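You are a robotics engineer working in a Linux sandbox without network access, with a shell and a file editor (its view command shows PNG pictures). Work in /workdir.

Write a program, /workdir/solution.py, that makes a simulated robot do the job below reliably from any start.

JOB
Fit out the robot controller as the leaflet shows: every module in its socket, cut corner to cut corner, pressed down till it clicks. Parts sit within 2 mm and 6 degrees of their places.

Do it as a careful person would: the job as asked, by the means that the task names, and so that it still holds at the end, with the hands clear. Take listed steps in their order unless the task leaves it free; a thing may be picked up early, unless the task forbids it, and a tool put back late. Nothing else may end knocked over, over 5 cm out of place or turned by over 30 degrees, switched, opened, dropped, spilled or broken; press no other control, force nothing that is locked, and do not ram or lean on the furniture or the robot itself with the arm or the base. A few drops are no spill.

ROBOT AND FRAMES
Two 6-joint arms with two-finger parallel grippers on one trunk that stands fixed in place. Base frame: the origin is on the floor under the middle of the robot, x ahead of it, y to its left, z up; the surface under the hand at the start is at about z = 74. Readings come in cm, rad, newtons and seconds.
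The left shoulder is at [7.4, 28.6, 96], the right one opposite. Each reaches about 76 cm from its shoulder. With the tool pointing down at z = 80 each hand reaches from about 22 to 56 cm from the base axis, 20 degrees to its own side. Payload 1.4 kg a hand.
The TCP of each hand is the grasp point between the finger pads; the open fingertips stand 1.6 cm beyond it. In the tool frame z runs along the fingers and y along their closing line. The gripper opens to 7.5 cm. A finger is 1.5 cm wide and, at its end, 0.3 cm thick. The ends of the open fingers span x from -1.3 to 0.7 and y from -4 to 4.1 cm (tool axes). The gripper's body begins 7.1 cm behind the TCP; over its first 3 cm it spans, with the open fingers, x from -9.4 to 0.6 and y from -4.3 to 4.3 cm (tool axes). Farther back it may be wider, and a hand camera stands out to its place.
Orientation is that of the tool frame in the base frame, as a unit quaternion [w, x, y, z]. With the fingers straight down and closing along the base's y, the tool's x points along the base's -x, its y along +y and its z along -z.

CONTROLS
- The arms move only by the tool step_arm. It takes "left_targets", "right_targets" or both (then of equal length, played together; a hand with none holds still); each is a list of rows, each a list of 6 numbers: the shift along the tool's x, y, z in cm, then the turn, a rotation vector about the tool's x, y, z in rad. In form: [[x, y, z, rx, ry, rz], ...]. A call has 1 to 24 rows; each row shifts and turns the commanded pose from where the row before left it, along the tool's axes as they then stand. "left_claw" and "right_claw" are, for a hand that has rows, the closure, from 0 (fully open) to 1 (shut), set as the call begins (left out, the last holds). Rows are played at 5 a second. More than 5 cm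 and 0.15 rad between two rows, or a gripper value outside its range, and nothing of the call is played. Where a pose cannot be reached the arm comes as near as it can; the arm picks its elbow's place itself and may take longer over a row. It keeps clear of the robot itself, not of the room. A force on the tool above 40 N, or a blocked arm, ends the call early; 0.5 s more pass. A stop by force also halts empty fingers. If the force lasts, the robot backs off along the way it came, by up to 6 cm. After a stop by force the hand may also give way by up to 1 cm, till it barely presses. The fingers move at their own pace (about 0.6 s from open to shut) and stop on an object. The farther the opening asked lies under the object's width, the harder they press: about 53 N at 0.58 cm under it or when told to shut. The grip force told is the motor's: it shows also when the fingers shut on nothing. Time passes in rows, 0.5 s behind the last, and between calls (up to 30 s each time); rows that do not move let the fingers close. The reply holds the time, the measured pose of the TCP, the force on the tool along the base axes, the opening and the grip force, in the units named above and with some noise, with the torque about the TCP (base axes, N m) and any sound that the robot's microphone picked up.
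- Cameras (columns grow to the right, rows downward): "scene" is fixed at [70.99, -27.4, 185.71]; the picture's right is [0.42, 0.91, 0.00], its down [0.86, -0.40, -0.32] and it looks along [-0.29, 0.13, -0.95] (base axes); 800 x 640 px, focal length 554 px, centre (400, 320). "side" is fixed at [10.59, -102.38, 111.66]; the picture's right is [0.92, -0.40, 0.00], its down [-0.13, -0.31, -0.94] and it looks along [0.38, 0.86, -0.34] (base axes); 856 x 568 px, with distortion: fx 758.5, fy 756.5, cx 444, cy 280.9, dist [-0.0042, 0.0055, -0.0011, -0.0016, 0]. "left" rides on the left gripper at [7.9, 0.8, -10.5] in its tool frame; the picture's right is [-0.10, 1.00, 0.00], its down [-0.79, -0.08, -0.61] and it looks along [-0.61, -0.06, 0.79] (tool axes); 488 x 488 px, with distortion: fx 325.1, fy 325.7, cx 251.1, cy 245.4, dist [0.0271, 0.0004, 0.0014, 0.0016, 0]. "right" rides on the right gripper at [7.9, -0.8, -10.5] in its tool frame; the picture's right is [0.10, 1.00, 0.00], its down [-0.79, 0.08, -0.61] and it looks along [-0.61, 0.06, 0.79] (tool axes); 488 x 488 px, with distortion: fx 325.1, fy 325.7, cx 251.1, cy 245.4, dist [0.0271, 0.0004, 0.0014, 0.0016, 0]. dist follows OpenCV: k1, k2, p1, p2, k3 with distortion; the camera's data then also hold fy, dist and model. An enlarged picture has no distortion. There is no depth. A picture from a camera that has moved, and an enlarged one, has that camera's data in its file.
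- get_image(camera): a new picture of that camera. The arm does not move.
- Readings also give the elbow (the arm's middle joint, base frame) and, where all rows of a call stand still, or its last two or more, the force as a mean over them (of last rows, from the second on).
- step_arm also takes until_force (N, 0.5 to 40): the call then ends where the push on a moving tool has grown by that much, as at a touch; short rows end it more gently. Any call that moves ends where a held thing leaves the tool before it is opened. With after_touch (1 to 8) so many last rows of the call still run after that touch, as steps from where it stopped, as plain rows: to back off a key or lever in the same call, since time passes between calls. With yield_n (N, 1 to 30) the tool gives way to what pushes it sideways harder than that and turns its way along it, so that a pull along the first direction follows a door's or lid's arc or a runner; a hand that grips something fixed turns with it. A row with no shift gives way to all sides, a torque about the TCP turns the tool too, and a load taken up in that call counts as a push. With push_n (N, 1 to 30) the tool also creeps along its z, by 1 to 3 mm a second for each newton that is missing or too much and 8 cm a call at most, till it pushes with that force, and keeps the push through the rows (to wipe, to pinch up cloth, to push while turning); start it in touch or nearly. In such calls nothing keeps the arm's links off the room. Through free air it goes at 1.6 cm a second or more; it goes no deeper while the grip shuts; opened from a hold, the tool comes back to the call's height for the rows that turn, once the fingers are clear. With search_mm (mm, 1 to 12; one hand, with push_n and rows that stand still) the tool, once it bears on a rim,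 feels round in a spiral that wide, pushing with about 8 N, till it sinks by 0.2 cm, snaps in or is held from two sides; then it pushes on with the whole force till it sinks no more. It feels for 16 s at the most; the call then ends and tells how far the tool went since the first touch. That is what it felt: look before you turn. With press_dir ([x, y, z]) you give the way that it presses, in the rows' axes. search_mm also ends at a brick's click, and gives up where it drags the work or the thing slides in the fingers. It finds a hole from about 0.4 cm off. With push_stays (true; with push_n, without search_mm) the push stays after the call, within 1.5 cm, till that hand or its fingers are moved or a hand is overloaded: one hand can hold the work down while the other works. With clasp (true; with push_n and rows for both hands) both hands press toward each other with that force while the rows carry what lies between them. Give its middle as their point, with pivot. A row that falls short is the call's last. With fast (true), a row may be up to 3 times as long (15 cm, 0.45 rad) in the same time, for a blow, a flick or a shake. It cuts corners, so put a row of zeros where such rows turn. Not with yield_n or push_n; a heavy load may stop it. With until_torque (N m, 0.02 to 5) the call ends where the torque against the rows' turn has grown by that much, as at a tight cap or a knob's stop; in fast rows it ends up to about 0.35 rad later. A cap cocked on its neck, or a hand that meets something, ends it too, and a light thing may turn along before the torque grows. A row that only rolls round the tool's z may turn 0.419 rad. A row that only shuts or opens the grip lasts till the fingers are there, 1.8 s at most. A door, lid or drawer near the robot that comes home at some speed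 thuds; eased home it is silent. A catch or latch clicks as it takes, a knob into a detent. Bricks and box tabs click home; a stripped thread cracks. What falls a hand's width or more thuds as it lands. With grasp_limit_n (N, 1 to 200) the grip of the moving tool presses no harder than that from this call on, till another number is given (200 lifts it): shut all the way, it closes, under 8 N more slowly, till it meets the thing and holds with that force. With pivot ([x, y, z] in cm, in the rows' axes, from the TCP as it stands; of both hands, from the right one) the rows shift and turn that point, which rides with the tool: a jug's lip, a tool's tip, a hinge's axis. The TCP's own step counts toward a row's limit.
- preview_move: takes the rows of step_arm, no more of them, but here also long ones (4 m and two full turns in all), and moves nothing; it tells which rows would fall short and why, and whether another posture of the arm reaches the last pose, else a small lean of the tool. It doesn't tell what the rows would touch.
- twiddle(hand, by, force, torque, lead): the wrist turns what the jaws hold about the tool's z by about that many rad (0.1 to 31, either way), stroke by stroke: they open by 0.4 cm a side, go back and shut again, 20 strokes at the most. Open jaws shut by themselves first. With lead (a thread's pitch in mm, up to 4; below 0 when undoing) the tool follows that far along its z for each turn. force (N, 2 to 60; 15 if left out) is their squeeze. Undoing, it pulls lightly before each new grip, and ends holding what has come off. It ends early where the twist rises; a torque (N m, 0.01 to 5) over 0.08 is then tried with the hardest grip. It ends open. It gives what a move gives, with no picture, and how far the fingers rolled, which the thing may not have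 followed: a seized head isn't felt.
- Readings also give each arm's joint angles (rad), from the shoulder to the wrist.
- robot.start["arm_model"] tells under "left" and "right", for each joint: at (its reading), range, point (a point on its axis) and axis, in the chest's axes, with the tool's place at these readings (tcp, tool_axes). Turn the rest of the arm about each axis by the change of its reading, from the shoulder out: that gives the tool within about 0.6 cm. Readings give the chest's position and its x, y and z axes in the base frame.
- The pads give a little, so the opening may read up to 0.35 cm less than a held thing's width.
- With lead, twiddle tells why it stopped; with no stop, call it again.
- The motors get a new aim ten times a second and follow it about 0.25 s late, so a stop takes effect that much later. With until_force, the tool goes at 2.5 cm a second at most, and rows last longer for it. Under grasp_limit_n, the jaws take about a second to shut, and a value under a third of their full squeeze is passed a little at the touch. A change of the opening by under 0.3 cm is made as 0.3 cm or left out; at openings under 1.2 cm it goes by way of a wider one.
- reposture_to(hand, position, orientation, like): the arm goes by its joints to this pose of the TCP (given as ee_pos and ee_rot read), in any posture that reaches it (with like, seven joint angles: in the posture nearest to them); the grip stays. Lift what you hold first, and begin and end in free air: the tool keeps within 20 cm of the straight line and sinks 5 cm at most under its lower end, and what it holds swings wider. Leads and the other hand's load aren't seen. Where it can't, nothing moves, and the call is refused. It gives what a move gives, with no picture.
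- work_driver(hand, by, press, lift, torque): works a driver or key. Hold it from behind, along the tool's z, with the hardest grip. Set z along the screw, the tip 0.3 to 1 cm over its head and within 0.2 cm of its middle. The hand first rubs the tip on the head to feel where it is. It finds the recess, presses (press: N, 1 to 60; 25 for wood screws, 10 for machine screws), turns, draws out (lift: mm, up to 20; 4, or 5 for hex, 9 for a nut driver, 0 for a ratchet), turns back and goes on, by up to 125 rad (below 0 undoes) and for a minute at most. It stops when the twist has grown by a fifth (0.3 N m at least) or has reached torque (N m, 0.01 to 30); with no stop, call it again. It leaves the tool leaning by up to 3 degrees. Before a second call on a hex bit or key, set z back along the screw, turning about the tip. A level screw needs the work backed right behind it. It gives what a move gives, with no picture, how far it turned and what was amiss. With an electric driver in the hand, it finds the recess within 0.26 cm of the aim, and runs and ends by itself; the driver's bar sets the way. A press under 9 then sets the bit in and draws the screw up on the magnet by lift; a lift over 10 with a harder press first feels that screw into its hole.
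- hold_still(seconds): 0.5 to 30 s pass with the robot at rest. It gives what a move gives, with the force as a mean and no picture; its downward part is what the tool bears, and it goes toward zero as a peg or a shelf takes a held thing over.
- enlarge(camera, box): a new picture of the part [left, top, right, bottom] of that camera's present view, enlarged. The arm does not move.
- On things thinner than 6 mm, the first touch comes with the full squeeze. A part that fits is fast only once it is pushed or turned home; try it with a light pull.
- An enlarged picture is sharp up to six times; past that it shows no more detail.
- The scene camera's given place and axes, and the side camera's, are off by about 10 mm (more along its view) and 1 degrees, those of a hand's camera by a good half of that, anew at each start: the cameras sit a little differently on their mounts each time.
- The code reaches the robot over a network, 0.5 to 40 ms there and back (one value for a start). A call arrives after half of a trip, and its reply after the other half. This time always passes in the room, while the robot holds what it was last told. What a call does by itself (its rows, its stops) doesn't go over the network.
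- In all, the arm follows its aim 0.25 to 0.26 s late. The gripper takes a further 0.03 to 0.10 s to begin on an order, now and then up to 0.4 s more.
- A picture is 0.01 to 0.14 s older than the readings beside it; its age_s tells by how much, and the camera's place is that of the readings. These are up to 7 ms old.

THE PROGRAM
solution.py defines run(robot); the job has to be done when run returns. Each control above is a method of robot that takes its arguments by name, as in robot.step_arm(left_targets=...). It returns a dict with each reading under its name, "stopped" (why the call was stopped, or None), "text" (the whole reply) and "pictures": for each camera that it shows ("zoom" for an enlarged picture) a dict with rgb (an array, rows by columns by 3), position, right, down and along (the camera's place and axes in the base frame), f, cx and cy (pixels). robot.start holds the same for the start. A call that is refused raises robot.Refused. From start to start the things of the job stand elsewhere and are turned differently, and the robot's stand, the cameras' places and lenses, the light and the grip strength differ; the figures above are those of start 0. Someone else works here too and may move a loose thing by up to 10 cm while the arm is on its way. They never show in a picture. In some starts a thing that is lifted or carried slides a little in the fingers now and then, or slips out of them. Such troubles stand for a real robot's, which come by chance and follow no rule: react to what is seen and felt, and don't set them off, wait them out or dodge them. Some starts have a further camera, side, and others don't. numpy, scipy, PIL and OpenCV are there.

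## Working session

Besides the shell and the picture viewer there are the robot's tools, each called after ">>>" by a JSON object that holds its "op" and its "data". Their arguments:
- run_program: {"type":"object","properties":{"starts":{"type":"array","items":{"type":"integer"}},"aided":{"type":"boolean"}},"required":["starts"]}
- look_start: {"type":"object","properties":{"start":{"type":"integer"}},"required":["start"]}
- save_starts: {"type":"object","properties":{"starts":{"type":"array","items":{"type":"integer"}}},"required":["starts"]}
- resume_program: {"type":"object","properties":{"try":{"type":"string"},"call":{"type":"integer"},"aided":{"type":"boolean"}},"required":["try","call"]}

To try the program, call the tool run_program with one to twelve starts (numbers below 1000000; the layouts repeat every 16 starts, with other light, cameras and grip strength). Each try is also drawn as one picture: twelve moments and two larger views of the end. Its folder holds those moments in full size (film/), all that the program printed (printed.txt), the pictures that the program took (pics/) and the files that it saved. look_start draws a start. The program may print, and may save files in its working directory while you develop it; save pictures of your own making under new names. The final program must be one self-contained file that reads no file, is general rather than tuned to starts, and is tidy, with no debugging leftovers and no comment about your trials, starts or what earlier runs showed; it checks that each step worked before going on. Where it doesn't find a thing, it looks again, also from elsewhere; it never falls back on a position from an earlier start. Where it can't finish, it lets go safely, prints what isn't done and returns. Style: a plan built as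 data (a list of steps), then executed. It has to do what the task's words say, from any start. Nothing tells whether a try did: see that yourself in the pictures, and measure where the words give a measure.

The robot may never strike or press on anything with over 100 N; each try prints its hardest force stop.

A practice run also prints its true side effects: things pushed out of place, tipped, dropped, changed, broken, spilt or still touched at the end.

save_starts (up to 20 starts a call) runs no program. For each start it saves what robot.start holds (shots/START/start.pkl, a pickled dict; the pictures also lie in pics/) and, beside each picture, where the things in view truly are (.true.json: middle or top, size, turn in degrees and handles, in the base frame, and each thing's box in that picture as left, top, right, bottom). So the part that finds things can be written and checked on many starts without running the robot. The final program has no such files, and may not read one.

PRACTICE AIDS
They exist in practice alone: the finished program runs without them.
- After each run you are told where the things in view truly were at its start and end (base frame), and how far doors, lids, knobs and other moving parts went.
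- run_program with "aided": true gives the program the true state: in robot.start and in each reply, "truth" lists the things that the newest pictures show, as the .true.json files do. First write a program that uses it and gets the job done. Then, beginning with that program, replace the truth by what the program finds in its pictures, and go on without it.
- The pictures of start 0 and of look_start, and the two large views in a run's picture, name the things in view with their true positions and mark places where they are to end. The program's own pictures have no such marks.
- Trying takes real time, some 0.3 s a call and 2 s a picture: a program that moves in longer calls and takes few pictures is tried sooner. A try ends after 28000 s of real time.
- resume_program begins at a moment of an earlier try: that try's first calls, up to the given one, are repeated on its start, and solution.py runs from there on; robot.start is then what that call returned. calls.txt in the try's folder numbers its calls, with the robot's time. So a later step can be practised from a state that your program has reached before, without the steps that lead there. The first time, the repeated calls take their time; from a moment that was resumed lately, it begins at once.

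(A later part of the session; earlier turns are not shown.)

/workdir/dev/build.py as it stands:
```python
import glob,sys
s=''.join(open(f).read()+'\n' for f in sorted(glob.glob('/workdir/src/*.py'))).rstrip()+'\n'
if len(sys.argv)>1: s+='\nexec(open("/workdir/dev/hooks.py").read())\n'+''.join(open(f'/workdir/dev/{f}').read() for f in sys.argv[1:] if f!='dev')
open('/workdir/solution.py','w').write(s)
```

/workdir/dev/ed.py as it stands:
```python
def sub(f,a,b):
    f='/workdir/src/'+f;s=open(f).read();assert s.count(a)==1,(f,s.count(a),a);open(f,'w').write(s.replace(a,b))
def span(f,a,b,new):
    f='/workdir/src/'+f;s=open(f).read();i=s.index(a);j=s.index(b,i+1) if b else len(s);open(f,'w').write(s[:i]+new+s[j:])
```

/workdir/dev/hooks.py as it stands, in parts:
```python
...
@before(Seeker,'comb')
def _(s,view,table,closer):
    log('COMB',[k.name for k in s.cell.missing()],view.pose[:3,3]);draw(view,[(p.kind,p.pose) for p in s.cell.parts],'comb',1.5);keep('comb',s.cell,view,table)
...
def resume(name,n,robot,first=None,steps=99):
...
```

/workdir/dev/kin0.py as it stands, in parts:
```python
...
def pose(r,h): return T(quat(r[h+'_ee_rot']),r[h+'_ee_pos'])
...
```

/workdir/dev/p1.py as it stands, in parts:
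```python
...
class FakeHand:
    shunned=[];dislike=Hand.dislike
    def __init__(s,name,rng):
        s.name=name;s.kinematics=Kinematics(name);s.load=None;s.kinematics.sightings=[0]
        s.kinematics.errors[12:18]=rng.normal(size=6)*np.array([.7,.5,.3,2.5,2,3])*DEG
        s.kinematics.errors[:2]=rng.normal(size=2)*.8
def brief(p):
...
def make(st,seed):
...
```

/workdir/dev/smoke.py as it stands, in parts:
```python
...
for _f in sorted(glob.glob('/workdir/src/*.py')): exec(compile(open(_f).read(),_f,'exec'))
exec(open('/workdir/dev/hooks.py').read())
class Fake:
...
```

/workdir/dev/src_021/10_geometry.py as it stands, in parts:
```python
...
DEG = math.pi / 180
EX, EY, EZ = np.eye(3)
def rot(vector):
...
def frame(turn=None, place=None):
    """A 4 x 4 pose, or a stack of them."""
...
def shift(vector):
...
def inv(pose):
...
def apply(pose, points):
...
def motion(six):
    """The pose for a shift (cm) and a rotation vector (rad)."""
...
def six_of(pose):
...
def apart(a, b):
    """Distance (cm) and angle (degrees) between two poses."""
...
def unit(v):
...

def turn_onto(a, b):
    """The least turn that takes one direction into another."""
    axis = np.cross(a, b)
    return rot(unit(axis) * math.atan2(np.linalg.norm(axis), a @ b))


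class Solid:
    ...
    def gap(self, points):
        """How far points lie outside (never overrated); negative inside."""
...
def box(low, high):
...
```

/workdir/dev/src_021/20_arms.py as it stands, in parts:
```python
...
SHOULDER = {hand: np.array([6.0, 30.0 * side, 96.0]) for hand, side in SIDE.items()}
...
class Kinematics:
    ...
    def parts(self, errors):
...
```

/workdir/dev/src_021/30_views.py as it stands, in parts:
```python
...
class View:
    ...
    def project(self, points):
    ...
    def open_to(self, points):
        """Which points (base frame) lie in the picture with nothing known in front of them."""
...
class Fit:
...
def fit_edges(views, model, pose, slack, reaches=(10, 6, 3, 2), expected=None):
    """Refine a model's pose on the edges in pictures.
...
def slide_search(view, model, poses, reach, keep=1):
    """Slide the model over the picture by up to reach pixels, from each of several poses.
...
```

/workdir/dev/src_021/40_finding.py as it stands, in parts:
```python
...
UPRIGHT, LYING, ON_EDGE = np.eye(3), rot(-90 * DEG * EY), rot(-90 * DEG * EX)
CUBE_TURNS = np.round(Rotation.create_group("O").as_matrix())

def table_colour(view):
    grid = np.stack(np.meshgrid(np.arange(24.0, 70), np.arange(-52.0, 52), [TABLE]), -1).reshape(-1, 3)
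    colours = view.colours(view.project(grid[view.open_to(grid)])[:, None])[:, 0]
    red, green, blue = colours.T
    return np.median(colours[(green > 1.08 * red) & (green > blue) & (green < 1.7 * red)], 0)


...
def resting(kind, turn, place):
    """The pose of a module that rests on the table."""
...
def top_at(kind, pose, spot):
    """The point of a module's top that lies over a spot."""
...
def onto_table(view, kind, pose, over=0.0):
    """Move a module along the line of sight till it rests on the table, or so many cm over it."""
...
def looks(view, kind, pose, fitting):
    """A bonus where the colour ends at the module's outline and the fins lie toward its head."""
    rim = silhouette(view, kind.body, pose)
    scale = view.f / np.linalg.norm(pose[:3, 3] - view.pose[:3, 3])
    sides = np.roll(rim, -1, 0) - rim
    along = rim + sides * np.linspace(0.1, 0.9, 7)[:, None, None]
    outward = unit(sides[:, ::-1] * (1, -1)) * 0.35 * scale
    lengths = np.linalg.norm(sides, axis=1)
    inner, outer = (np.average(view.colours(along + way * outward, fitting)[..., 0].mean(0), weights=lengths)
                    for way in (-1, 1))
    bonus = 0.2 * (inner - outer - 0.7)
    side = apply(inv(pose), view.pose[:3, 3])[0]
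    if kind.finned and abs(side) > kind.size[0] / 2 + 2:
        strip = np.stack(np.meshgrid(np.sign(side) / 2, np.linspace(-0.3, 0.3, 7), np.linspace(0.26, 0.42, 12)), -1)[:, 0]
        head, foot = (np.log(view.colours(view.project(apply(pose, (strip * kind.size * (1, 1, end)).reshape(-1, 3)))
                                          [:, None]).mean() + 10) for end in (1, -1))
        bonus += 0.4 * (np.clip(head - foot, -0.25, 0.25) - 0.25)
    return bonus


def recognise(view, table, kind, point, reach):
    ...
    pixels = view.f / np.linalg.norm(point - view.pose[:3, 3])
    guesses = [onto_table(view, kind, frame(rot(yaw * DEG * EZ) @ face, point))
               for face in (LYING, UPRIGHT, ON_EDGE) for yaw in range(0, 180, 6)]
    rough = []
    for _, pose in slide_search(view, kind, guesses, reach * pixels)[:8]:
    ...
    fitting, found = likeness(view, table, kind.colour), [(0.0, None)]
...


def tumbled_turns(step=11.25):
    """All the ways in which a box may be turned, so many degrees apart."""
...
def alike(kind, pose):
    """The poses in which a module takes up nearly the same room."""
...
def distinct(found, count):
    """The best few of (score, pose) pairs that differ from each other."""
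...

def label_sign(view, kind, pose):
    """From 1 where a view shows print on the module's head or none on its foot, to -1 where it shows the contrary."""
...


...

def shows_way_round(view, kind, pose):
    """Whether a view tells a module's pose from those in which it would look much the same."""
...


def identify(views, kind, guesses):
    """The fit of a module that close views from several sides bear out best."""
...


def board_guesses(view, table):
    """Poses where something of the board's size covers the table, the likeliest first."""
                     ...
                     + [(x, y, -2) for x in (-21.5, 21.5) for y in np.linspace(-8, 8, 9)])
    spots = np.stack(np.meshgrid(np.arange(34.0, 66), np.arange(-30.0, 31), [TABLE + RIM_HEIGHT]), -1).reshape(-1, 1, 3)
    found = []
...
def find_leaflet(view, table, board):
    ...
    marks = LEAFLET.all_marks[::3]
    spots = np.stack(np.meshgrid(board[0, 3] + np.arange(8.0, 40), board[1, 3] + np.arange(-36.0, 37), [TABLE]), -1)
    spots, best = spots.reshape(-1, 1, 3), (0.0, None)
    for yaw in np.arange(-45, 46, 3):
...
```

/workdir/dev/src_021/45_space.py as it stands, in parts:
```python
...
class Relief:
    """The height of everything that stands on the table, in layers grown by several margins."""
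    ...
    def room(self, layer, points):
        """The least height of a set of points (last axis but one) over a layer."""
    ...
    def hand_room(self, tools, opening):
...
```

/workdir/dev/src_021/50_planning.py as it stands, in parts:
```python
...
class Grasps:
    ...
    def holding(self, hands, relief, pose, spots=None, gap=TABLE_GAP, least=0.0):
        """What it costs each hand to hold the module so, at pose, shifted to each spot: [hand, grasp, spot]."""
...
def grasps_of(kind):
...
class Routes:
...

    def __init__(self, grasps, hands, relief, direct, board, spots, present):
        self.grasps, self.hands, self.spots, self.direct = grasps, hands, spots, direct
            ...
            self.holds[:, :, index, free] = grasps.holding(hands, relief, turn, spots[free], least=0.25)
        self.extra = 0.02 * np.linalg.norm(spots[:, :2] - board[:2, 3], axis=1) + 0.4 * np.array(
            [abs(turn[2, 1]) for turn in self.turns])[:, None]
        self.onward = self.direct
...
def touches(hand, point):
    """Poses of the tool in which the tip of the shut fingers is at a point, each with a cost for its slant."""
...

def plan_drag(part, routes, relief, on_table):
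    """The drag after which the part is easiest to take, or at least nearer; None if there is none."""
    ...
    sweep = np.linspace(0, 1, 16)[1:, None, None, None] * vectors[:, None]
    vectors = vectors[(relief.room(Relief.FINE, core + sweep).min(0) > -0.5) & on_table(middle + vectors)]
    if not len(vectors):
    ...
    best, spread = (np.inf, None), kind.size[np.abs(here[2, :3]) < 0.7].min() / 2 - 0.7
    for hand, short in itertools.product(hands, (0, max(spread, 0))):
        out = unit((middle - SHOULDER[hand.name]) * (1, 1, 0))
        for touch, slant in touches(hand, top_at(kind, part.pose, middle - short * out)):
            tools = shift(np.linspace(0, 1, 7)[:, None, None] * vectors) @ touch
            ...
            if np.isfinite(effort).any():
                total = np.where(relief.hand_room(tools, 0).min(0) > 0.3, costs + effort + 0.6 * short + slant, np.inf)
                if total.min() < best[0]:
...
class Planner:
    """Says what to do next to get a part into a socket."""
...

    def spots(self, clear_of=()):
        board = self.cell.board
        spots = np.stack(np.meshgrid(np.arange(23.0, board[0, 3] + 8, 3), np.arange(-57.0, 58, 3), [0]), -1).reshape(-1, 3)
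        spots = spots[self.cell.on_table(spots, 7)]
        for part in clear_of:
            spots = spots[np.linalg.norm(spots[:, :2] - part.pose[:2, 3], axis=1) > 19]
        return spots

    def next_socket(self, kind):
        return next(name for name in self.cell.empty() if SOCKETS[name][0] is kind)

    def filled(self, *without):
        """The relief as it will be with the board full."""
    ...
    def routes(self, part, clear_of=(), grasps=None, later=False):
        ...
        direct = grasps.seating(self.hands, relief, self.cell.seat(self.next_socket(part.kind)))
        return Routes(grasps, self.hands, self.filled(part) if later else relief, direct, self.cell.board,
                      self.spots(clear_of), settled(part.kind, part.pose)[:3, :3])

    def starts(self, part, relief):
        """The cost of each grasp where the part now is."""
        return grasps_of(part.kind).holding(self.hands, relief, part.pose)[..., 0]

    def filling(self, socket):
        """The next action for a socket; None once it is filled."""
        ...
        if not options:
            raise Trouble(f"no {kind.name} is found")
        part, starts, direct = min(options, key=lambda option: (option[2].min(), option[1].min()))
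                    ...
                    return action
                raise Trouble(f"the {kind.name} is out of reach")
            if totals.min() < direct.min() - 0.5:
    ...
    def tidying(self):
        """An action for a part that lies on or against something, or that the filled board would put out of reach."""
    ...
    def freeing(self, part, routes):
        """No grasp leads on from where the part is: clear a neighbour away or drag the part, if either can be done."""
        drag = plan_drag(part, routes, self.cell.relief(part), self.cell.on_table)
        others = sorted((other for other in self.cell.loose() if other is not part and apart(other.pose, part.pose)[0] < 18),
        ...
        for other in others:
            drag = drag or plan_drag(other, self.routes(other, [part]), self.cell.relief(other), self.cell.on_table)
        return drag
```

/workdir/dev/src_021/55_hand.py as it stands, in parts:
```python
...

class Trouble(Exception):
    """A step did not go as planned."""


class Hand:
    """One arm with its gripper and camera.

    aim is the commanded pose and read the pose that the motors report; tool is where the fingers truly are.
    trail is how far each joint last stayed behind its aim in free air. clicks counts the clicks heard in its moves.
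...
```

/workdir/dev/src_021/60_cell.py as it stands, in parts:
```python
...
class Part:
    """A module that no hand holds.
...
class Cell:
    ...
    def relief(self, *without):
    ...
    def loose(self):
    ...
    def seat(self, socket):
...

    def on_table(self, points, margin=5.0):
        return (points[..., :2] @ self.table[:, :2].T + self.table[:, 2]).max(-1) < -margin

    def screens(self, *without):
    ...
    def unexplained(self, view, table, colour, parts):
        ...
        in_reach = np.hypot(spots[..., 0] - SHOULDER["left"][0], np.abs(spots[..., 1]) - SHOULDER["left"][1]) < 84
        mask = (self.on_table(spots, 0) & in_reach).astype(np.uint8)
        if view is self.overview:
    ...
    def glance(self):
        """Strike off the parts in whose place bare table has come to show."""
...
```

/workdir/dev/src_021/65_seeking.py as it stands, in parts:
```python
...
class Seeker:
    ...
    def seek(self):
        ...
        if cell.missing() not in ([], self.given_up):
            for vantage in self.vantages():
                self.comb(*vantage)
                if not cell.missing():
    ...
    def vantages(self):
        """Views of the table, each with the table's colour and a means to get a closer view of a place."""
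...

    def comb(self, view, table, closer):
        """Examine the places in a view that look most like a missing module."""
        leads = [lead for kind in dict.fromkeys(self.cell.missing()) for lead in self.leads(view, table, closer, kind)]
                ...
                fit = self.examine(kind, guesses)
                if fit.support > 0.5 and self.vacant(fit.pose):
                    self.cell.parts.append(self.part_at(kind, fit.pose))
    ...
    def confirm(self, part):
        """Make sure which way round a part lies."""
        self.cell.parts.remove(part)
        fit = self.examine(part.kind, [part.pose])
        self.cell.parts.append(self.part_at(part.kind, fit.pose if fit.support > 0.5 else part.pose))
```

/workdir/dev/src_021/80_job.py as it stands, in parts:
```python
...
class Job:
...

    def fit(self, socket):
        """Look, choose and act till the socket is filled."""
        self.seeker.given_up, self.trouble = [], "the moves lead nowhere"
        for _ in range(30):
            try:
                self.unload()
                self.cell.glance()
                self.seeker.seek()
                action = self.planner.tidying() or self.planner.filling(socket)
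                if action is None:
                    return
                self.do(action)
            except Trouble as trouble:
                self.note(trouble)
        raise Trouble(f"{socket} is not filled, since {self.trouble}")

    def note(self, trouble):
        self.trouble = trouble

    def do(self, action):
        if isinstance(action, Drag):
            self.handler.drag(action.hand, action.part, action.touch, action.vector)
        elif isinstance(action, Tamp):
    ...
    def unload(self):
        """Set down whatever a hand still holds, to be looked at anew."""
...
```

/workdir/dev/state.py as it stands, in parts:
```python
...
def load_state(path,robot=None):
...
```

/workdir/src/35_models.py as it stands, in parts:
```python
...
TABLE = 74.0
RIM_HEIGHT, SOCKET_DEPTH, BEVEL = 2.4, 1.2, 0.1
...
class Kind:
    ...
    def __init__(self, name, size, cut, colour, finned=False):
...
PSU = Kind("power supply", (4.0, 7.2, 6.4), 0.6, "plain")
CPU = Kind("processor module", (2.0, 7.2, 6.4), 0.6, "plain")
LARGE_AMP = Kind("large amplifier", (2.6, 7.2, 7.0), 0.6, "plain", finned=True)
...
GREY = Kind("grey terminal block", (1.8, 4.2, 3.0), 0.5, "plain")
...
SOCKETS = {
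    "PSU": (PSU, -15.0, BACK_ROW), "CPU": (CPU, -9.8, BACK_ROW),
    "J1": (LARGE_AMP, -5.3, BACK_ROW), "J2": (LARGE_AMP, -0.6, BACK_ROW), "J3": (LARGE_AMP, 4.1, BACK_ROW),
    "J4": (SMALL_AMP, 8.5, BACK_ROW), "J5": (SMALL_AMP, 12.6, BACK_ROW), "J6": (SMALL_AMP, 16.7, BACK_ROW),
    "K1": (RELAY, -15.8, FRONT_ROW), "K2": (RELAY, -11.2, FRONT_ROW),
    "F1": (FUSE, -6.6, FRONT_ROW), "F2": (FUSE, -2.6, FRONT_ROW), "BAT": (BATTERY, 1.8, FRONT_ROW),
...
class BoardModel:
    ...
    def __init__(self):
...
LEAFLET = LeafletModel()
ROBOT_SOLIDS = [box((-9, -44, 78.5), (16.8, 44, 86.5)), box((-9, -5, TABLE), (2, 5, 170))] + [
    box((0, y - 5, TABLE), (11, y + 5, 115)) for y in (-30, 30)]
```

```bash
cd /workdir/dev; python - <<'E'
from ed import *
span('40_finding.py','def label_sign(','def shows_way_round','''def label_bonus(view, kind, pose):
    """A bonus where a view shows print on the module's head; a loss where it shows none, or some on its foot."""
    eye = apply(inv(pose), view.pose[:3, 3])
    end = np.sign(eye[2])
    face = grid(np.linspace(-0.28, 0.2, 9), np.linspace(-0.3, 0.36, 25), [end / 2]) * kind.size
    points = apply(pose, face)
    if end * unit(eye - face.mean(0))[2] < 0.25 or view.open_to(points).mean() < 0.9:
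        return 0.0
    shades = np.log(view.colours(view.project(points)[:, None]).mean(-1) + 14).reshape(25, 9)
    printed = np.clip((np.abs(np.diff(shades, 2, 0)).mean() - 0.04) / 0.1, 0, 1)
    return 0.45 * printed - 0.3 if end > 0 else -0.15 * printed


def judge(views, kind, pose):
    """How well close views bear a pose out, each with some play for its camera; and their mean fit."""
    fits = [fit_edges([view], kind, pose, [0.4] * 3 + [0.02] * 3, (16, 12, 8, 6, 4, 3, 2)) for view in views]
    merit = sum((fit.support - 0.35) * fit.count / 150 + label_bonus(view, kind, fit.pose)
                for view, fit in zip(views, fits))
    counts, supports = np.array([(fit.count + 1, fit.support + 1e-3) for fit in fits]).T
    mean = np.average([six_of(inv(pose) @ fit.pose) for fit in fits], 0, counts * supports ** 2)
    return merit, Fit(pose @ motion(mean), np.average(supports, 0, counts))


''')
sub('10_geometry.py','def turn_onto(','''def grid(xs, ys, zs):
    """All points with these coordinates, row by row."""
    return np.stack(np.meshgrid(xs, ys, zs), -1).reshape(-1, 3)


def turn_onto(''')
sub('40_finding.py','''    grid = np.stack(np.meshgrid(np.arange(24.0, 70), np.arange(-52.0, 52), [TABLE]), -1).reshape(-1, 3)
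    colours = view.colours(view.project(grid[view.open_to(grid)])[:, None])[:, 0]''','''    spots = grid(np.arange(24.0, 70), np.arange(-52.0, 52), [TABLE])
    colours = view.colours(view.project(spots[view.open_to(spots)])[:, None])[:, 0]''')
sub('40_finding.py','''        strip = np.stack(np.meshgrid(np.sign(side) / 2, np.linspace(-0.3, 0.3, 7), np.linspace(0.26, 0.42, 12)), -1)[:, 0]
        head, foot = (np.log(view.colours(view.project(apply(pose, (strip * kind.size * (1, 1, end)).reshape(-1, 3)))
                                          [:, None]).mean() + 10) for end in (1, -1))''','''        strip = grid([np.sign(side) / 2], np.linspace(-0.3, 0.3, 7), np.linspace(0.26, 0.42, 12)) * kind.size
        head, foot = (np.log(view.colours(view.project(apply(pose, strip * (1, 1, end)))[:, None]).mean() + 10)
                      for end in (1, -1))''')
sub('40_finding.py','spots = np.stack(np.meshgrid(np.arange(34.0, 66), np.arange(-30.0, 31), [TABLE + RIM_HEIGHT]), -1).reshape(-1, 1, 3)','spots = grid(np.arange(34.0, 66), np.arange(-30.0, 31), [TABLE + RIM_HEIGHT])[:, None]')
sub('40_finding.py','''    spots = np.stack(np.meshgrid(board[0, 3] + np.arange(8.0, 40), board[1, 3] + np.arange(-36.0, 37), [TABLE]), -1)
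    spots, best = spots.reshape(-1, 1, 3), (0.0, None)''','''    spots = grid(board[0, 3] + np.arange(8.0, 40), board[1, 3] + np.arange(-36.0, 37), [TABLE])[:, None]
    best = (0.0, None)''')
sub('50_planning.py','spots = np.stack(np.meshgrid(np.arange(23.0, board[0, 3] + 8, 3), np.arange(-57.0, 58, 3), [0]), -1).reshape(-1, 3)','spots = grid(np.arange(23.0, board[0, 3] + 8, 3), np.arange(-57.0, 58, 3), [0])')
E
cat > u6.py <<'E'
from lib import *
import re
files=sorted(glob.glob('/workdir/runs/02*/cases/*identify*'))[int(sys.argv[1])::2]
for f in files:
    try: views,kind,guesses=load_state(f)
    except Exception as e: print(f,repr(e)[:50]);continue
    for v in views: v.blockers=[(ROBOT_SOLIDS[0],p,m) if abs(s.corners[:,0].max()-19)<1e-6 and s.corners[:,1].max()>43 else (s,p,m) for s,p,m in v.blockers]
    r=identify(views,kind,guesses)
    ms=sorted(((judge(views,kind,judge(views,kind,o)[1].pose)[0],apart(o,r.pose)[1]) for o in alike(kind,r.pose)),reverse=True)
    n=int(os.path.basename(f)[:4]);L=[l for l in open(os.path.dirname(f)+'/../log.txt') if l.startswith(f'[{n} ') and 'identify' in l]
    old=L[0].split('(')[1].rsplit(' ',1)[0];o=re.match(r'.*\)(..)/\d+ yaw(\S+)',old);b=re.match(r'.*\)(..)/\d+ yaw(\S+)',brief(r.pose))
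    same=o[1]==b[1] and abs((float(o[2])-float(b[2])+180)%360-180)<8
    print(f[14:25],n,kind.name[:9],round(r.support,2),'margin',round(ms[0][0]-ms[1][0],2),'' if same else 'DIFF '+old+' -> '+brief(r.pose),flush=True)
E
(python u6.py 0 > /tmp/u6a 2>&1 &); timeout 570 python u6.py 1 > /tmp/u6b 2>&1; cat /tmp/u6a /tmp/u6b | wc -l
```

```text
96
```

```bash
cat /tmp/u6a /tmp/u6b | awk '{m=0; for(i=1;i<=NF;i++) if($i=="margin"){m=$(i+1); s=$(i-1)} if(m<0.3||s<0.8||/DIFF/) print}' | sort | cut -c1-170
```

```text
020_start44 649 small amp 0.95 margin 0.94 DIFF 40.9,-12.5,74.91)-x/1 yaw-137 -> (40.9,-12.5,75.05)+x/0 yaw43
021_start22 139 large amp 0.75 margin 0.42 
021_start29 475 large amp 0.57 margin 0.15 DIFF 20.1,0.3,77.62)+y/22 yaw70 -> (19.1,0.3,76.32)-y/43 yaw70
021_start30 1296 backup ba 0.9 margin 0.2 
```

```bash
cd /workdir/dev; python - <<'E'
from ed import *
span('40_finding.py','def identify(','def board_guesses','''def best_verdict(views, kind, guesses):
    """The merit and the fit of the pose near any of the guesses that the views bear out best."""
    places = []
    for view in views:
        pixels = view.f / np.linalg.norm(guesses[0][:3, 3] - view.pose[:3, 3])
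        places += distinct(slide_search(view, kind, guesses, 2 * pixels)[:400], 5)
    joined = [fit_edges(views, kind, pose, [1.5] * 3 + [0.15] * 3, (20, 14, 10, 7, 5)).pose for _, pose in places]
    rough = distinct([(merit, fit.pose) for merit, fit in (judge(views, kind, pose) for pose in joined)], 3)
    verdicts = [judge(views, kind, judge(views, kind, other)[1].pose)
                for _, pose in rough for other in alike(kind, pose)]
    return max(verdicts, key=lambda verdict: verdict[0], default=(-np.inf, Fit(guesses[0])))


def identify(views, kind, guesses):
    """The fit of a module in close views from several sides. If no guess holds, all other turns are tried."""
    best = best_verdict(views, kind, guesses)
    place = best[1].pose[:3, 3]
    for others in ([resting(kind, turn, place) for turn in FLAT_TURNS], frame(tumbled_turns(), place)):
        if best[1].support < 0.8:
            best = max(best, best_verdict(views, kind, others), key=lambda verdict: verdict[0])
    return best[1]


''')
sub('40_finding.py','CUBE_TURNS =','FLAT_TURNS = [rot(yaw * DEG * EZ) @ face for face in (LYING, UPRIGHT, ON_EDGE) for yaw in range(0, 180, 6)]\nCUBE_TURNS =')
sub('40_finding.py','''    guesses = [onto_table(view, kind, frame(rot(yaw * DEG * EZ) @ face, point))
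               for face in (LYING, UPRIGHT, ON_EDGE) for yaw in range(0, 180, 6)]
    rough = []''','''    guesses, rough = [onto_table(view, kind, frame(turn, point)) for turn in FLAT_TURNS], []''')
E
cat > u7.py <<'E'
from lib import *
def ld(f):
    views,kind,guesses=load_state('/workdir/runs/'+f)
    for v in views: v.blockers=[(ROBOT_SOLIDS[0],p,m) if abs(s.corners[:,0].max()-19)<1e-6 and s.corners[:,1].max()>43 else (s,p,m) for s,p,m in v.blockers]
    return views,kind,guesses
if sys.argv[1]=='0':
  for f in ('021_start29/cases/0475_identify.pkl','021_start22/cases/0139_identify.pkl'):
    t=time.time();r=identify(*ld(f));print(f,r.support,brief(r.pose),time.time()-t,flush=True)
  # poor guesses on tilted cases
  for f in sorted(glob.glob('/workdir/runs/020*/cases/*identify*')):
    n=int(os.path.basename(f)[:4]);L=[l for l in open(os.path.dirname(f)+'/../log.txt') if l.startswith(f'[{n} ') and 'identify' in l][0]
    if int(L.split('/')[1].split()[0])<8: continue
    v,k,g=ld(f[14:]);r0=identify(v,k,g);bad=[frame(rot([.5,.6,.3])@r0.pose[:3,:3],r0.pose[:3,3]+(.8,-.6,.5))]
    t=time.time();r=identify(v,k,bad);print(f[14:],k.name,round(r0.support,2),round(r.support,2),np.array(apart(r.pose,r0.pose)),round(time.time()-t),flush=True)
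else:
  rng=np.random.default_rng(0)
  for f in sorted(glob.glob('/workdir/runs/020*/cases/*identify*'))[::5]:
    v,k,g=ld(f[14:]);k2=[x for x in (GREY,CPU,LARGE_AMP,PSU) if x is not k][rng.integers(3)]
    t=time.time();r=identify(v,k2,g[:20]);print(f[14:],k.name,'as',k2.name,round(r.support,2),round(time.time()-t),flush=True)
E
(timeout 560 python u7.py 0 > /tmp/u6a 2>&1 &); timeout 560 python u7.py 1 > /tmp/u6b 2>&1; sleep 5; cat /tmp/u6a /tmp/u6b
```

```text
021_start29/cases/0475_identify.pkl 0.8242939636859504 (19.0,0.4,75.19)+x/1 yaw70 19.89633584022522
021_start22/cases/0139_identify.pkl 0.8300608730652517 (63.4,8.8,75.33)+x/0 yaw7 12.526668787002563
020_start33/cases/1353_identify.pkl backup battery 0.95 0.95 [0.    0.002] 77
020_start34/cases/0358_identify.pkl processor module 0.94 0.94 [0.001 0.021] 76
020_start34/cases/1887_identify.pkl red terminal block 0.93 0.93 [0.001 0.004] 64
020_start39/cases/0576_identify.pkl small amplifier 0.95 0.95 [0.001 0.028] 12
020_start40/cases/1109_identify.pkl fuse carrier 0.92 0.93 [0.    0.008] 62
020_start42/cases/0646_identify.pkl small amplifier 0.91 0.41 [  3.853 167.535] 67
020_start42/cases/1342_identify.pkl safety relay 0.92 0.92 [0.    0.003] 67
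020_start44/cases/0693_identify.pkl small amplifier 0.94 0.94 [0.002 0.07 ] 13
020_start32/cases/0317_identify.pkl grey terminal block as power supply 0.23 71
020_start33/cases/0254_identify.pkl power supply as processor module 0.67 87
020_start34/cases/0562_identify.pkl large amplifier as processor module 0.71 81
020_start34/cases/1557_identify.pkl backup battery as grey terminal block 0.5 69
020_start35/cases/0401_identify.pkl large amplifier as grey terminal block 0.7 62
020_start35/cases/1477_identify.pkl green terminal block as grey terminal block 0.59 68
020_start36/cases/0854_identify.pkl small amplifier as grey terminal block 0.57 71
```

```bash
cd /workdir/dev; python - <<'E'
from ed import *
sub('65_seeking.py','''            for vantage in self.vantages():
                self.comb(*vantage)''','''            for tries, vantage in enumerate(self.vantages()):
                self.comb(*vantage, least=max(0.6, 0.78 - 0.08 * tries))''')
sub('65_seeking.py','''    def comb(self, view, table, closer):
        """Examine the places in a view that look most like a missing module."""''','''    def comb(self, view, table, closer, least):
        """Examine the places in a view that look most like a missing module; a find needs the least support."""''')
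sub('65_seeking.py','if fit.support > 0.5 and self.vacant','if fit.support > least and self.vacant')
sub('hooks.py'.replace('hooks.py','../dev/hooks.py'),'def _(s,view,table,closer):','def _(s,view,table,closer,least):')
sub('35_models.py','''ROBOT_SOLIDS = [box((-9, -44, 78.5), (16.8, 44, 86.5)), box((-9, -5, TABLE), (2, 5, 170))] + [
    box((0, y - 5, TABLE), (11, y + 5, 115)) for y in (-30, 30)]''','''
# The robot itself: the deck that carries the arms and juts over the table's edge, the mast and the shoulders.
DECK = box((-9, -44, 78.5), (16.8, 44, 86.5))
ROBOT_SOLIDS = (DECK, box((-9, -5, TABLE), (2, 5, 170)), box((0, -35, TABLE), (11, -25, 115)),
                box((0, 25, TABLE), (11, 35, 115)))''')
sub('60_cell.py','''    def on_table(self, points, margin=5.0):
        return (points[..., :2] @ self.table[:, :2].T + self.table[:, 2]).max(-1) < -margin
''','''    def inset(self, points):
        """How far points lie within the table's edges."""
        return -(points[..., :2] @ self.table[:, :2].T + self.table[:, 2]).max(-1)

    def under_deck(self, part):
        outline = apply(inv(self.robot_place) @ part.pose, part.kind.skin) * (1, 1, 0)
        return DECK.gap(outline + DECK.middle[2] * EZ).min() < 0.2
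''')
sub('60_cell.py','(self.on_table(spots, 0) & in_reach)','((self.inset(spots) > 0) & in_reach)')
sub('50_planning.py','def plan_drag(part, routes, relief, on_table):','def plan_drag(part, routes, relief, inset):')
sub('50_planning.py','& on_table(middle + vectors)]','& (inset(middle + vectors) > 5)]')
sub('50_planning.py','self.cell.relief(part), self.cell.on_table)','self.cell.relief(part), self.cell.inset)')
sub('50_planning.py','self.cell.relief(other), self.cell.on_table)','self.cell.relief(other), self.cell.inset)')
sub('50_planning.py','spots[self.cell.on_table(spots, 7)]','spots[self.cell.inset(spots) > 7]')
sub('50_planning.py','''    for hand, short in itertools.product(hands, (0, max(spread, 0))):
        out = unit((middle - SHOULDER[hand.name]) * (1, 1, 0))
        for touch, slant in touches(hand, top_at(kind, part.pose, middle - short * out)):''','''    for hand, (inward, ahead) in itertools.product(hands, ((0, 0), (1, 0), (0, 1))):
        aside = max(spread, 0) * (inward * unit((SHOULDER[hand.name] - middle) * (1, 1, 0)) + ahead * EX)
        for touch, slant in touches(hand, top_at(kind, part.pose, middle + aside)):''')
sub('50_planning.py','''                total = np.where(relief.hand_room(tools, 0).min(0) > 0.3, costs + effort + 0.6 * short + slant, np.inf)''','''                effort += 0.6 * np.linalg.norm(aside) + slant
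                total = np.where(relief.hand_room(tools, 0).min(0) > 0.3, costs + effort, np.inf)''')
sub('50_planning.py','def __init__(self, grasps, hands, relief, direct, board, spots, present):','def __init__(self, grasps, hands, relief, direct, spots, drawbacks, present):')
sub('50_planning.py','''        self.extra = 0.02 * np.linalg.norm(spots[:, :2] - board[:2, 3], axis=1) + 0.4 * np.array(
            [abs(turn[2, 1]) for turn in self.turns])[:, None]''','''        self.extra = drawbacks + 0.4 * np.array([abs(turn[2, 1]) for turn in self.turns])[:, None]''')
span('50_planning.py','    def spots(self','    def next_socket','''    def spots(self, clear_of=()):
        """Places to set a part down, each with a cost for being far from the board or near the table's edge."""
        board = self.cell.board[:3, 3]
        spots = grid(np.arange(23.0, board[0] + 8, 3), np.arange(-57.0, 58, 3), [0])
        spots = spots[self.cell.inset(spots) > 7]
        for part in clear_of:
            spots = spots[np.linalg.norm(spots[:, :2] - part.pose[:2, 3], axis=1) > 19]
        brink = np.clip(19 - self.cell.inset(spots), 0, None)
        return spots, 0.02 * np.linalg.norm(spots[:, :2] - board[:2], axis=1) + 0.04 * brink ** 2

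''')
sub('50_planning.py','''direct, self.cell.board,
                      self.spots(clear_of), settled''','''direct,
                      *self.spots(clear_of), settled''')
sub('50_planning.py','''        """The cost of each grasp where the part now is."""
        return grasps_of(part.kind).holding(self.hands, relief, part.pose)[..., 0]''','''        """The cost of each grasp where the part now is. From under the robot's deck it cannot be lifted."""
        costs = grasps_of(part.kind).holding(self.hands, relief, part.pose)[..., 0]
        return costs + (np.inf if self.cell.under_deck(part) else 0)''')
sub('50_planning.py','''                raise Trouble(f"the {kind.name} is out of reach")''','''                self.cell.parts.remove(part)
                raise Deadlock(f"the {kind.name} is out of reach")''')
sub('50_planning.py','raise Trouble(f"no {kind.name} is found")','raise Deadlock(f"no {kind.name} is found")')
sub('55_hand.py','''class Trouble(Exception):
    """A step did not go as planned."""
''','''
class Trouble(Exception):
    """A step did not go as planned."""


class Deadlock(Trouble):
    """As things are seen to lie, no action leads on."""
''')
span('80_job.py','    def fit(self','    def note(','''    def fit(self, socket):
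        """Look, choose and act till the socket is filled."""
        self.trouble, deadlocks = "the moves lead nowhere", 0
        for _ in range(30):
            try:
                self.unload()
                self.cell.glance()
                self.seeker.seek()
                action = self.planner.tidying() or self.planner.filling(socket)
                if action is None:
                    return
                self.do(action)
            except Deadlock as trouble:
                self.note(trouble)
                self.seeker.given_up, deadlocks = [], deadlocks + 1
                if deadlocks == 3:
                    break
            except Trouble as trouble:
                self.note(trouble)
        raise Trouble(f"{socket} is not filled, since {self.trouble}")

''')
E
sed -i 's/^    def __init__(s,name,rng):/    def __init__(s,name,rng):/' p1.py; cat > t29d.py <<'E'
from lib import *
j=load_state('/workdir/runs/021_start29/state/475.pkl');part=j.cell.parts[-1];kind=part.kind
for pl,yaw in (((19.05,.6),-20),((18.3,20),25),((18,-30),0),((21.5,10),45),((18.5,-10),0)):
    part.pose=resting(kind,rot(yaw*DEG*EZ)@LYING,pl);j.cell.parts=[p for p in j.cell.parts if p is not part]+[part]
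    for k in range(4):
        try: a=j.planner.filling('J3')
        except Trouble as e: print(pl,e);break
        tool=part.pose@(a.touch if isinstance(a,Drag) else a.grasp)
        print(pl,type(a).__name__,a.hand.name,a.vector if isinstance(a,Drag) else a.socket or brief(a.place),tool[:3,3],tool[:3,2])
        if isinstance(a,Drag): part.pose=shift(a.vector)@part.pose
        else: break
E
(timeout 550 python p1.py 1 0 1 2 3 4 5 6 7 8 9 10 11 12 13 14 15 > /tmp/p1.out 2>&1 &); python t29d.py; sleep 450; cut -c1-260 /tmp/p1.out
```

```text
(19.05, 0.6) Drag left [19.053 11.     0.   ] [21.982  0.671 78.2  ] [ 0. -0. -1.]
(19.05, 0.6) Carry right J3 [35.849 12.42  75.765] [ 0.72  -0.262 -0.643]
(18.3, 20) Drag right [ 15.556 -15.556   0.   ] [21.341 19.631 78.145] [-0.059  0.252 -0.966]
(18.3, 20) Carry left (35.0,-6.0,75.30)+x/0 yaw180 [33.899  4.353 75.8  ] [-0.  0. -1.]
(18, -30) Drag left [3.464 2.    0.   ] [ 21.547 -29.282  78.006] [-0.624 -0.6   -0.5  ]
(18, -30) Carry right (35.0,-6.0,75.30)+x/0 yaw180 [ 21.767 -28.     75.84 ] [-0.342  0.    -0.94 ]
(21.5, 10) Drag left [15.455 -4.141  0.   ] [21.649 10.02  78.2  ] [ 0.  0. -1.]
(21.5, 10) Carry right J3 [35.259  4.163 75.765] [ 0.542  0.542 -0.643]
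(18.5, -10) Drag left [19.053 11.     0.   ] [21.44  -9.946 78.2  ] [ 0.  0. -1.]
(18.5, -10) Carry right J3 [35.154  1.    75.765] [ 0.766  0.    -0.643]
```

```bash
sleep 100; cut -c1-300 /tmp/p1.out; pgrep -f p1.py
```

```text
(no output)
```

```bash
cd /workdir/dev; (timeout 560 python -u p1.py 1 0 1 2 3 4 5 6 7 > /tmp/p1a.out 2>&1 &); timeout 560 python -u p1.py 1 8 9 10 11 12 13 14 15 > /tmp/p1b.out 2>&1; sleep 15; cut -c1-300 /tmp/p1a.out /tmp/p1b.out
```

```text
0 moves 34 fail 0 37s 290 MB
  back [red ter(64,-6)+x178]rz90>(35,9)+x150 4.5s
1 moves 34 fail 0 44s 364 MB
  back [power s(77,24)+x63]dragl7 3.5s
2 moves 34 fail 0 45s 364 MB
3 moves 33 fail 0 36s 364 MB
4 moves 33 fail 0 43s 364 MB
5 moves 37 fail 0 52s 372 MB
  back [large a(69,10)+x-119]ly135>(38,-24)+x180 2.3s
6 moves 32 fail 0 39s 372 MB
  back [large a(63,21)+x126]lz90>(44,33)+x90 1.3s
7 moves 33 fail 0 38s 372 MB
  back [large a(66,24)+x56]ly45>(35,-6)+z-150 1.3s
8 moves 34 fail 0 35s 291 MB
9 moves 34 fail 0 35s 291 MB
  back [large a(61,34)+x-17]lz90>(29,39)-y60 [safety (62,-7)+x-132]dragr4 [safety (64,-10)+x-132]rz90>(35,-15)+x180 8.8s
10 moves 35 fail 0 49s 359 MB
11 moves 37 fail 0 50s 359 MB
12 moves 36 fail 0 46s 359 MB
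13 moves 30 fail 0 35s 359 MB
14 moves 34 fail 0 44s 359 MB
15 moves 32 fail 0 36s 359 MB
```

```bash
cd /workdir; cat dev/t_r.py; ls runs/021_start29/state | sort -n | tr '\n' ' '; sed -n 446,450p runs/021_start29/calls.txt | cut -c1-150; cat > dev/t_r.py <<'E'
def run(robot): resume('021_start29',448,robot,steps=2)
E
python dev/build.py t_r.py
```

```text
def run(robot):
    def first(j):
        for h in j.cell.hands.values(): h.clicks=0;h.shunned=[]
    resume('013_start11',472,robot,first,2)
109.pkl 143.pkl 180.pkl 213.pkl 248.pkl 251.pkl 276.pkl 311.pkl 353.pkl 386.pkl 430.pkl 448.pkl 475.pkl 476.pkl 477.pkl 478.pkl 479.pkl 480.pkl 481.pkl 482.pkl 483.pkl 484.pkl 485.pkl 486.pkl 487.pkl 488.pkl 489.pkl 490.pkl 491.pkl 492.pkl 493.pkl 494.pkl 495.pkl 496.pkl 497.pkl 498.pkl 499.pkl 500.pkl 501.pkl 502.pkl 503.pkl 446 608.9 s enlarge
447 612.8 s step_arm
448 614.2 s step_arm
449 615.4 s step_arm
450 615.4 s get_image
```

>>> {"op": "resume_program", "data": {"try": "021_start29", "call": 448}}

```text
start 29: the program ran to its end; ended at 854 s after 147 calls; force stops 0; side effects: none; picture: runs/022_start29/film.png
truly, at the start (base frame, cm): power supply middle [71.4, 33.9, 76.0], turned 108.0 degrees; processor module middle [54.6, -56.4, 75.0], turned 129.0 degrees; large amplifier middle [33.4, -16.0, 75.3], turned 92.0 degrees; small amplifier middle [33.2, -45.0, 75.0], turned -120.0 degrees; large amplifier middle [26.3, 20.3, 75.3], turned 107.0 degrees; small amplifier middle [31.8, -27.8, 75.0], turned 62.0 degrees; large amplifier middle [51.7, 23.5, 75.3], turned 49.0 degrees; small amplifier middle [31.2, -56.2, 75.0], turned -34.0 degrees; safety relay middle [39.2, 23.2, 75.1], turned 139.0 degrees; fuse carrier middle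 [52.3, 35.4, 74.7], turned -48.0 degrees; safety relay middle [64.9, 46.0, 75.1], turned -92.0 degrees; fuse carrier middle [58.5, 14.3, 74.7], turned -79.0 degrees; backup battery middle [59.6, -35.3, 75.2], turned -139.0 degrees; green terminal block middle [48.9, -35.6, 74.9], turned 32.0 degrees; red terminal block middle [58.2, -46.2, 74.9], turned -65.0 degrees; grey terminal block middle [44.3, -60.0, 74.9], turned 133.0 degrees
truly, at the end (base frame, cm): power supply middle [54.1, 5.0, 78.4], turned -90.0 degrees; processor module middle [54.1, -0.2, 78.4], turned -90.0 degrees; large amplifier middle [54.1, -9.4, 78.7], turned -90.0 degrees; small amplifier middle [33.2, -45.0, 75.0], turned -120.0 degrees; large amplifier middle [54.1, -14.1, 78.7], turned -90.0 degrees; small amplifier middle [31.8, -27.8, 75.0], turned 62.0 degrees; large amplifier middle [54.1, -4.7, 78.7], turned -90.0 degrees; small amplifier middle [54.1, -18.5, 78.0], turned -90.0 degrees; safety relay middle [39.2, 23.2, 75.1], turned 139.0 degrees; fuse carrier middle [52.3, 35.4, 74.7], turned -48.0 degrees; safety relay middle [64.9, 46.0, 75.1], turned -92.0 degrees; fuse carrier middle [58.5, 14.3, 74.7], turned -79.0 degrees; backup battery middle [59.6, -35.3, 75.2], turned -139.0 degrees; green terminal block middle [48.9, -35.6, 74.9], turned 32.0 degrees; red terminal block middle [58.2, -46.2, 74.9], turned -65.0 degrees; grey terminal block middle [44.3, -60.0, 74.9], turned 133.0 degrees
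Not clicked home: J5, J6, K1, K2, F1, F2, BAT, X1, X2, X3.
```

```bash
cd /workdir; grep -E "PLAN|FOUND|COMB|DOUBT|TROUBLE|identify|STOP|touch|PRESS" runs/022_start29/log.txt | cut -c1-170; cat dev/t_stress.py
```

```text
[456 622] COMB ['large amplifier'] [ 16.64   1.36 192.47]
[474 654]   identify large amplifier 4 26 0.87 (19.0,0.5,75.20)+x/0 yaw70 20.6s
[474 654] FOUND large amplifier (19.0,0.5,75.30)+x/0 yaw70  
[474 654] PLAN drag left large amplifier (19.0,0.5,75.30)+x/0 yaw70 [19.05 11.    0.  ]
[487 691]   touch True F [-0.3  0.4  0.2] lag 0.4 z 
[496 704] COMB ['large amplifier'] [ 16.64   1.36 192.47]
[514 741]   identify large amplifier 4 26 0.94 (38.5,11.1,75.15)+x/0 yaw70 10.6s
[514 741] FOUND large amplifier (38.5,11.1,75.30)+x/0 yaw70  
[514 741] PLAN right large amplifier (38.5,11.1,75.30)+x/0 yaw70 y40 -> J3 q [ 64.98  67.87  55.93  52.72 138.17  78.2 ]
[552 805]   PRESS home
[556 808] PLAN right small amplifier (32.2,-57.0,75.00)+x/0 yaw-20 y40 -> J4 q [-25.29  37.67 119.11  20.09 139.08  78.01]
[590 845]   PRESS home

_follow=Hand.follow;_run2=run
def follow(h,aims,paces,gape=None):
    if h.load and len(aims)>58 and STATE.get('drop'):
        share=STATE.pop('drop');opened=np.flatnonzero(np.asarray(paces)>3);k=opened[int(share*(len(opened)-1))]
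        _follow(h,aims[:k],paces[:k],gape);log('FORCED DROP',h.load[0].name,brief(h.tool@h.load[1]))
        h.play([h.aim]*3,WIDEST);h.play([h.aim]*2,0)
        raise Trouble('forced drop')
    return _follow(h,aims,paces,gape)
Hand.follow=follow
@before(Handler,'insert')
def _(s,h,socket):
    if socket in STATE['drops']: STATE['drop']=STATE['drops'].pop(socket)
def run(robot):
    rng=np.random.default_rng(int(robot.start['pictures']['scene']['rgb'].sum())%100000)
    STATE['drops']={s:rng.uniform(.55,1) for s in rng.choice(list(SOCKETS),3,replace=False)};log('drops',STATE['drops'])
    _run2(robot)
```

```bash
cd /workdir/dev; cat > p3.py <<'E'
from p1 import *
rng=np.random.default_rng(int(sys.argv[1]));names=list(SOCKETS);t0=time.time()
while time.time()-t0<float(sys.argv[2]):
    st=int(rng.integers(16));c=make(st,1);k=int(rng.integers(1,9))
    for s in names[:k]:
        p=next(p for p in c.loose() if p.kind is SOCKETS[s][0]);p.socket=s;p.home=True;p.pose=c.seat(s)
    c.parts=[p for p in c.parts if p.socket or p.pose[0,3]<56 or abs(p.pose[1,3]-c.board[1,3])>32]
    s=names[k];kind=SOCKETS[s][0];c.parts=[p for p in c.parts if p.socket or p.kind is not kind];rel=c.relief()
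    for _ in range(200):
        pose=resting(kind,rot(rng.uniform(0,6.3)*EZ)@LYING,apply(c.board,np.array([SOCKETS[names[min(k,7)]][1]+rng.normal()*5,rng.uniform(11,20),0])))
        if rel.room(Relief.FINE,apply(pose,kind.skin))>-.3: break
    else: continue
    part=Part(kind,pose);c.parts.append(part);P=Planner(c);out=[]
    for n in range(7):
        try: a=P.tidying() or P.filling(s)
        except Trouble as e: out.append('FAIL');break
        if a is None: break
        out.append(do(c,a))
    print(st,s,'board',c.board[:2,3].round(),'leaf',brief(c.leaflet),brief(pose),*out,flush=True)
E
(timeout 560 python -u p3.py 1 420 > /tmp/p1a.out 2>&1 &); timeout 560 python -u p3.py 2 420 > /tmp/p1b.out 2>&1; sleep 15; cat /tmp/p1a.out /tmp/p1b.out | wc -l;  cat /tmp/p1a.out /tmp/p1b.out | grep -v HOME | cut -c1-170
```

```text
158
14 J2 board [50. -4.] leaf (67,-6)+z-12 (64,0)+x93 FAIL
7 J1 board [52. -4.] leaf (73,-1)+z-11 (69,-1)+x72 dragr7 dragr4 dragr4 dragr4 dragr4 dragr4 dragr4
8 J4 board [51.  5.] leaf (73,6)+z-6 (66,5)+x129 FAIL
11 J2 board [57.  1.] leaf (80,1)+z2 (76,3)+x89 FAIL
7 J2 board [52. -4.] leaf (73,-1)+z-11 (69,4)+x-172 FAIL
11 J2 board [57.  1.] leaf (80,1)+z2 (72,4)+x122 FAIL
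12 CPU board [54.  5.] leaf (77,10)+z-13 (68,15)+x-66 dragl4 dragl4 dragl4 dragl4 dragl4 dragl4 dragl4
12 J3 board [54.  5.] leaf (77,10)+z-13 (69,2)+x-164 dragr4 dragr4 dragr4 dragr4 dragr4 dragr4 dragr4
12 CPU board [54.  5.] leaf (77,10)+z-13 (70,14)+x-39 dragl4 dragl4 dragl4 dragl4 dragl4 dragl4 dragl4
11 J1 board [57.  1.] leaf (80,1)+z2 (73,6)+x-18 FAIL
12 J3 board [54.  5.] leaf (77,10)+z-13 (71,12)+x147 FAIL
12 J2 board [54.  5.] leaf (77,10)+z-13 (70,8)+x99 FAIL
11 J4 board [57.  1.] leaf (80,1)+z2 (70,-0)+x83 FAIL
14 K1 board [50. -4.] leaf (67,-6)+z-12 (63,-7)+x-177 FAIL
12 K1 board [54.  5.] leaf (77,10)+z-13 (69,-3)+x-41 FAIL
```

```bash
cd /workdir; awk 'length>120{print FILENAME":"FNR": "$0}' src/*.py; python dev/build.py; python - <<'E'
import ast,re,collections
s=open('solution.py').read();t=ast.parse(s)
words=collections.Counter(re.findall(r'\w+',s))
for n in ast.walk(t):
    if isinstance(n,(ast.FunctionDef,ast.ClassDef)) and words[n.name]<2: print('unused',n.name)
    if isinstance(n,ast.alias) and words[(n.asname or n.name)]<2: print('unused import',n.name)
    if isinstance(n,ast.Name) and isinstance(n.ctx,ast.Store) and words[n.id]<2: print('unused var',n.id)
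    if isinstance(n,ast.FunctionDef):
        loads={m.id for m in ast.walk(n) if isinstance(m,ast.Name) and isinstance(m.ctx,ast.Load)}
        for m in ast.walk(n):
            if isinstance(m,ast.Name) and isinstance(m.ctx,ast.Store) and m.id not in loads and m.id!='_': print(n.name,'local',m.id)
        for a in n.args.args:
            if a.arg not in loads and a.arg!='self': print(n.name,'arg',a.arg)
st={n.attr for n in ast.walk(t) if isinstance(n,ast.Attribute) and isinstance(n.ctx,ast.Store)};ld={n.attr for n in ast.walk(t) if isinstance(n,ast.Attribute) and isinstance(n.ctx,ast.Load)}
print('attrs',st-ld)
E
```

```text
src/40_finding.py:173:         fit = fit_edges([view], kind, pose, slack_in(frame(view.pose[:3, :3], pose[:3, 3]), pose, [1, 1, 3] + [0.15] * 3),
src/40_finding.py:205:     others = [shift((kind.rise(other) - kind.rise(pose)) * EZ) @ other for other in alike(kind, pose) if apart(other, pose)[1] > 1]
src/40_finding.py:242:         around, on = (view.colours(view.project(spots + points @ turn.T), bare).mean((1, 2)) for points in (outer, inner))
src/40_finding.py:289:         fits.append(fit_edges(views, model, places[0][1], (1, 1, 1, 0.006, 0.006, 0.006), (8, 6, 4, 3, 2, 2), np.eye(4)))
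src/50_planning.py:7: APPROACHES = [quarter + angle for quarter in (0, 90, 180, 270) for angle in (0, 10, 20, 30, 35, 40, 45, 50, 55, 60, 70, 80)]
src/50_planning.py:24:         self.costs = np.where(areas > 0.3, 0.8 / areas, 9) + np.linalg.norm(self.middles, axis=1) * kind.size.prod() / 400
src/50_planning.py:26:         self.points = {gap: [np.array([apply(pose, outline(min(width + gap, WIDEST))) for pose, width in zip(poses, widths)])
src/50_planning.py:37:         which = np.flatnonzero((np.abs(tools[:, 2, 1]) < 0.6) & (tools[:, 2, 2] < -0.3) & (body[..., 2].min(1) > TABLE + 0.4))
src/50_planning.py:87:         self.turns = [resting(grasps.kind, rot(yaw * DEG * EZ) @ face, (0, 0)) for face in faces for yaw in range(0, 360, 30)]
src/50_planning.py:90:             free = np.flatnonzero(relief.rooms(Relief.WIDE, apply(turn, grasps.kind.skin) * (1, 1, 0) + TABLE * EZ, spots) > -2)
src/50_planning.py:169:             effort = hand.kinematics.strain(hand.kinematics.joints(tools, rough=True), -2 * DEG).max(0) + hand.dislike(touch)
src/50_planning.py:238:                 return Carry(part, self.hands[hand], grasps.poses[grasp], routes.place(routes.setting_down()[hand, grasp]))
src/50_planning.py:291:         others = sorted((other for other in self.cell.loose() if other is not part and apart(other.pose, part.pose)[0] < 18),
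src/55_hand.py:205:         counts = next((counts for counts in np.ceil(lengths / np.arange(1.5, 4.7, 0.1)[:, None]) if counts.sum() < 24), None)
src/60_cell.py:112:                 view.blockers = [(part.kind.body, board @ seat_of(part.socket), 0.1) for part in self.parts if part.socket]
src/60_cell.py:221:         self.parts = [part for part in self.parts if part.socket or self.bareness(part.kind, part.pose) < part.bare + 0.35]
src/60_cell.py:226:         for target, tilt, lean, roll, far in itertools.product(targets, tilts, (-25, 0, 25), (-80, -40, 0, 40, 80), distances):
src/65_seeking.py:81:             poses = cell.outlooks(hand, [point], (21 + kind.body.radius, 30 + kind.body.radius), relief, (-40, -25, -10, 5, 20, 32))
src/65_seeking.py:99:         return Part(kind, settled(kind, pose) if rests_flat(kind, pose) else pose, bare=max(0.1, self.cell.bareness(kind, pose)))
src/70_handling.py:88:             raise (hand.failure if part.surprises > 1 else Trouble)(f"the {part.kind.name} lies otherwise than planned for")
src/80_job.py:74:         steps = [self.unload] * 3 + [functools.partial(step, hand) for step in (release, self.cell.rest) * 2 for hand in hands]
unused run
unused import least_squares
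unused __getitem__
unused __len__
marks arg eye
marks arg focal
marks arg focal
unused var KINDS
marks arg eye
marks arg focal
attrs {'widths', 'faces', 'rgb', 'force'}
```

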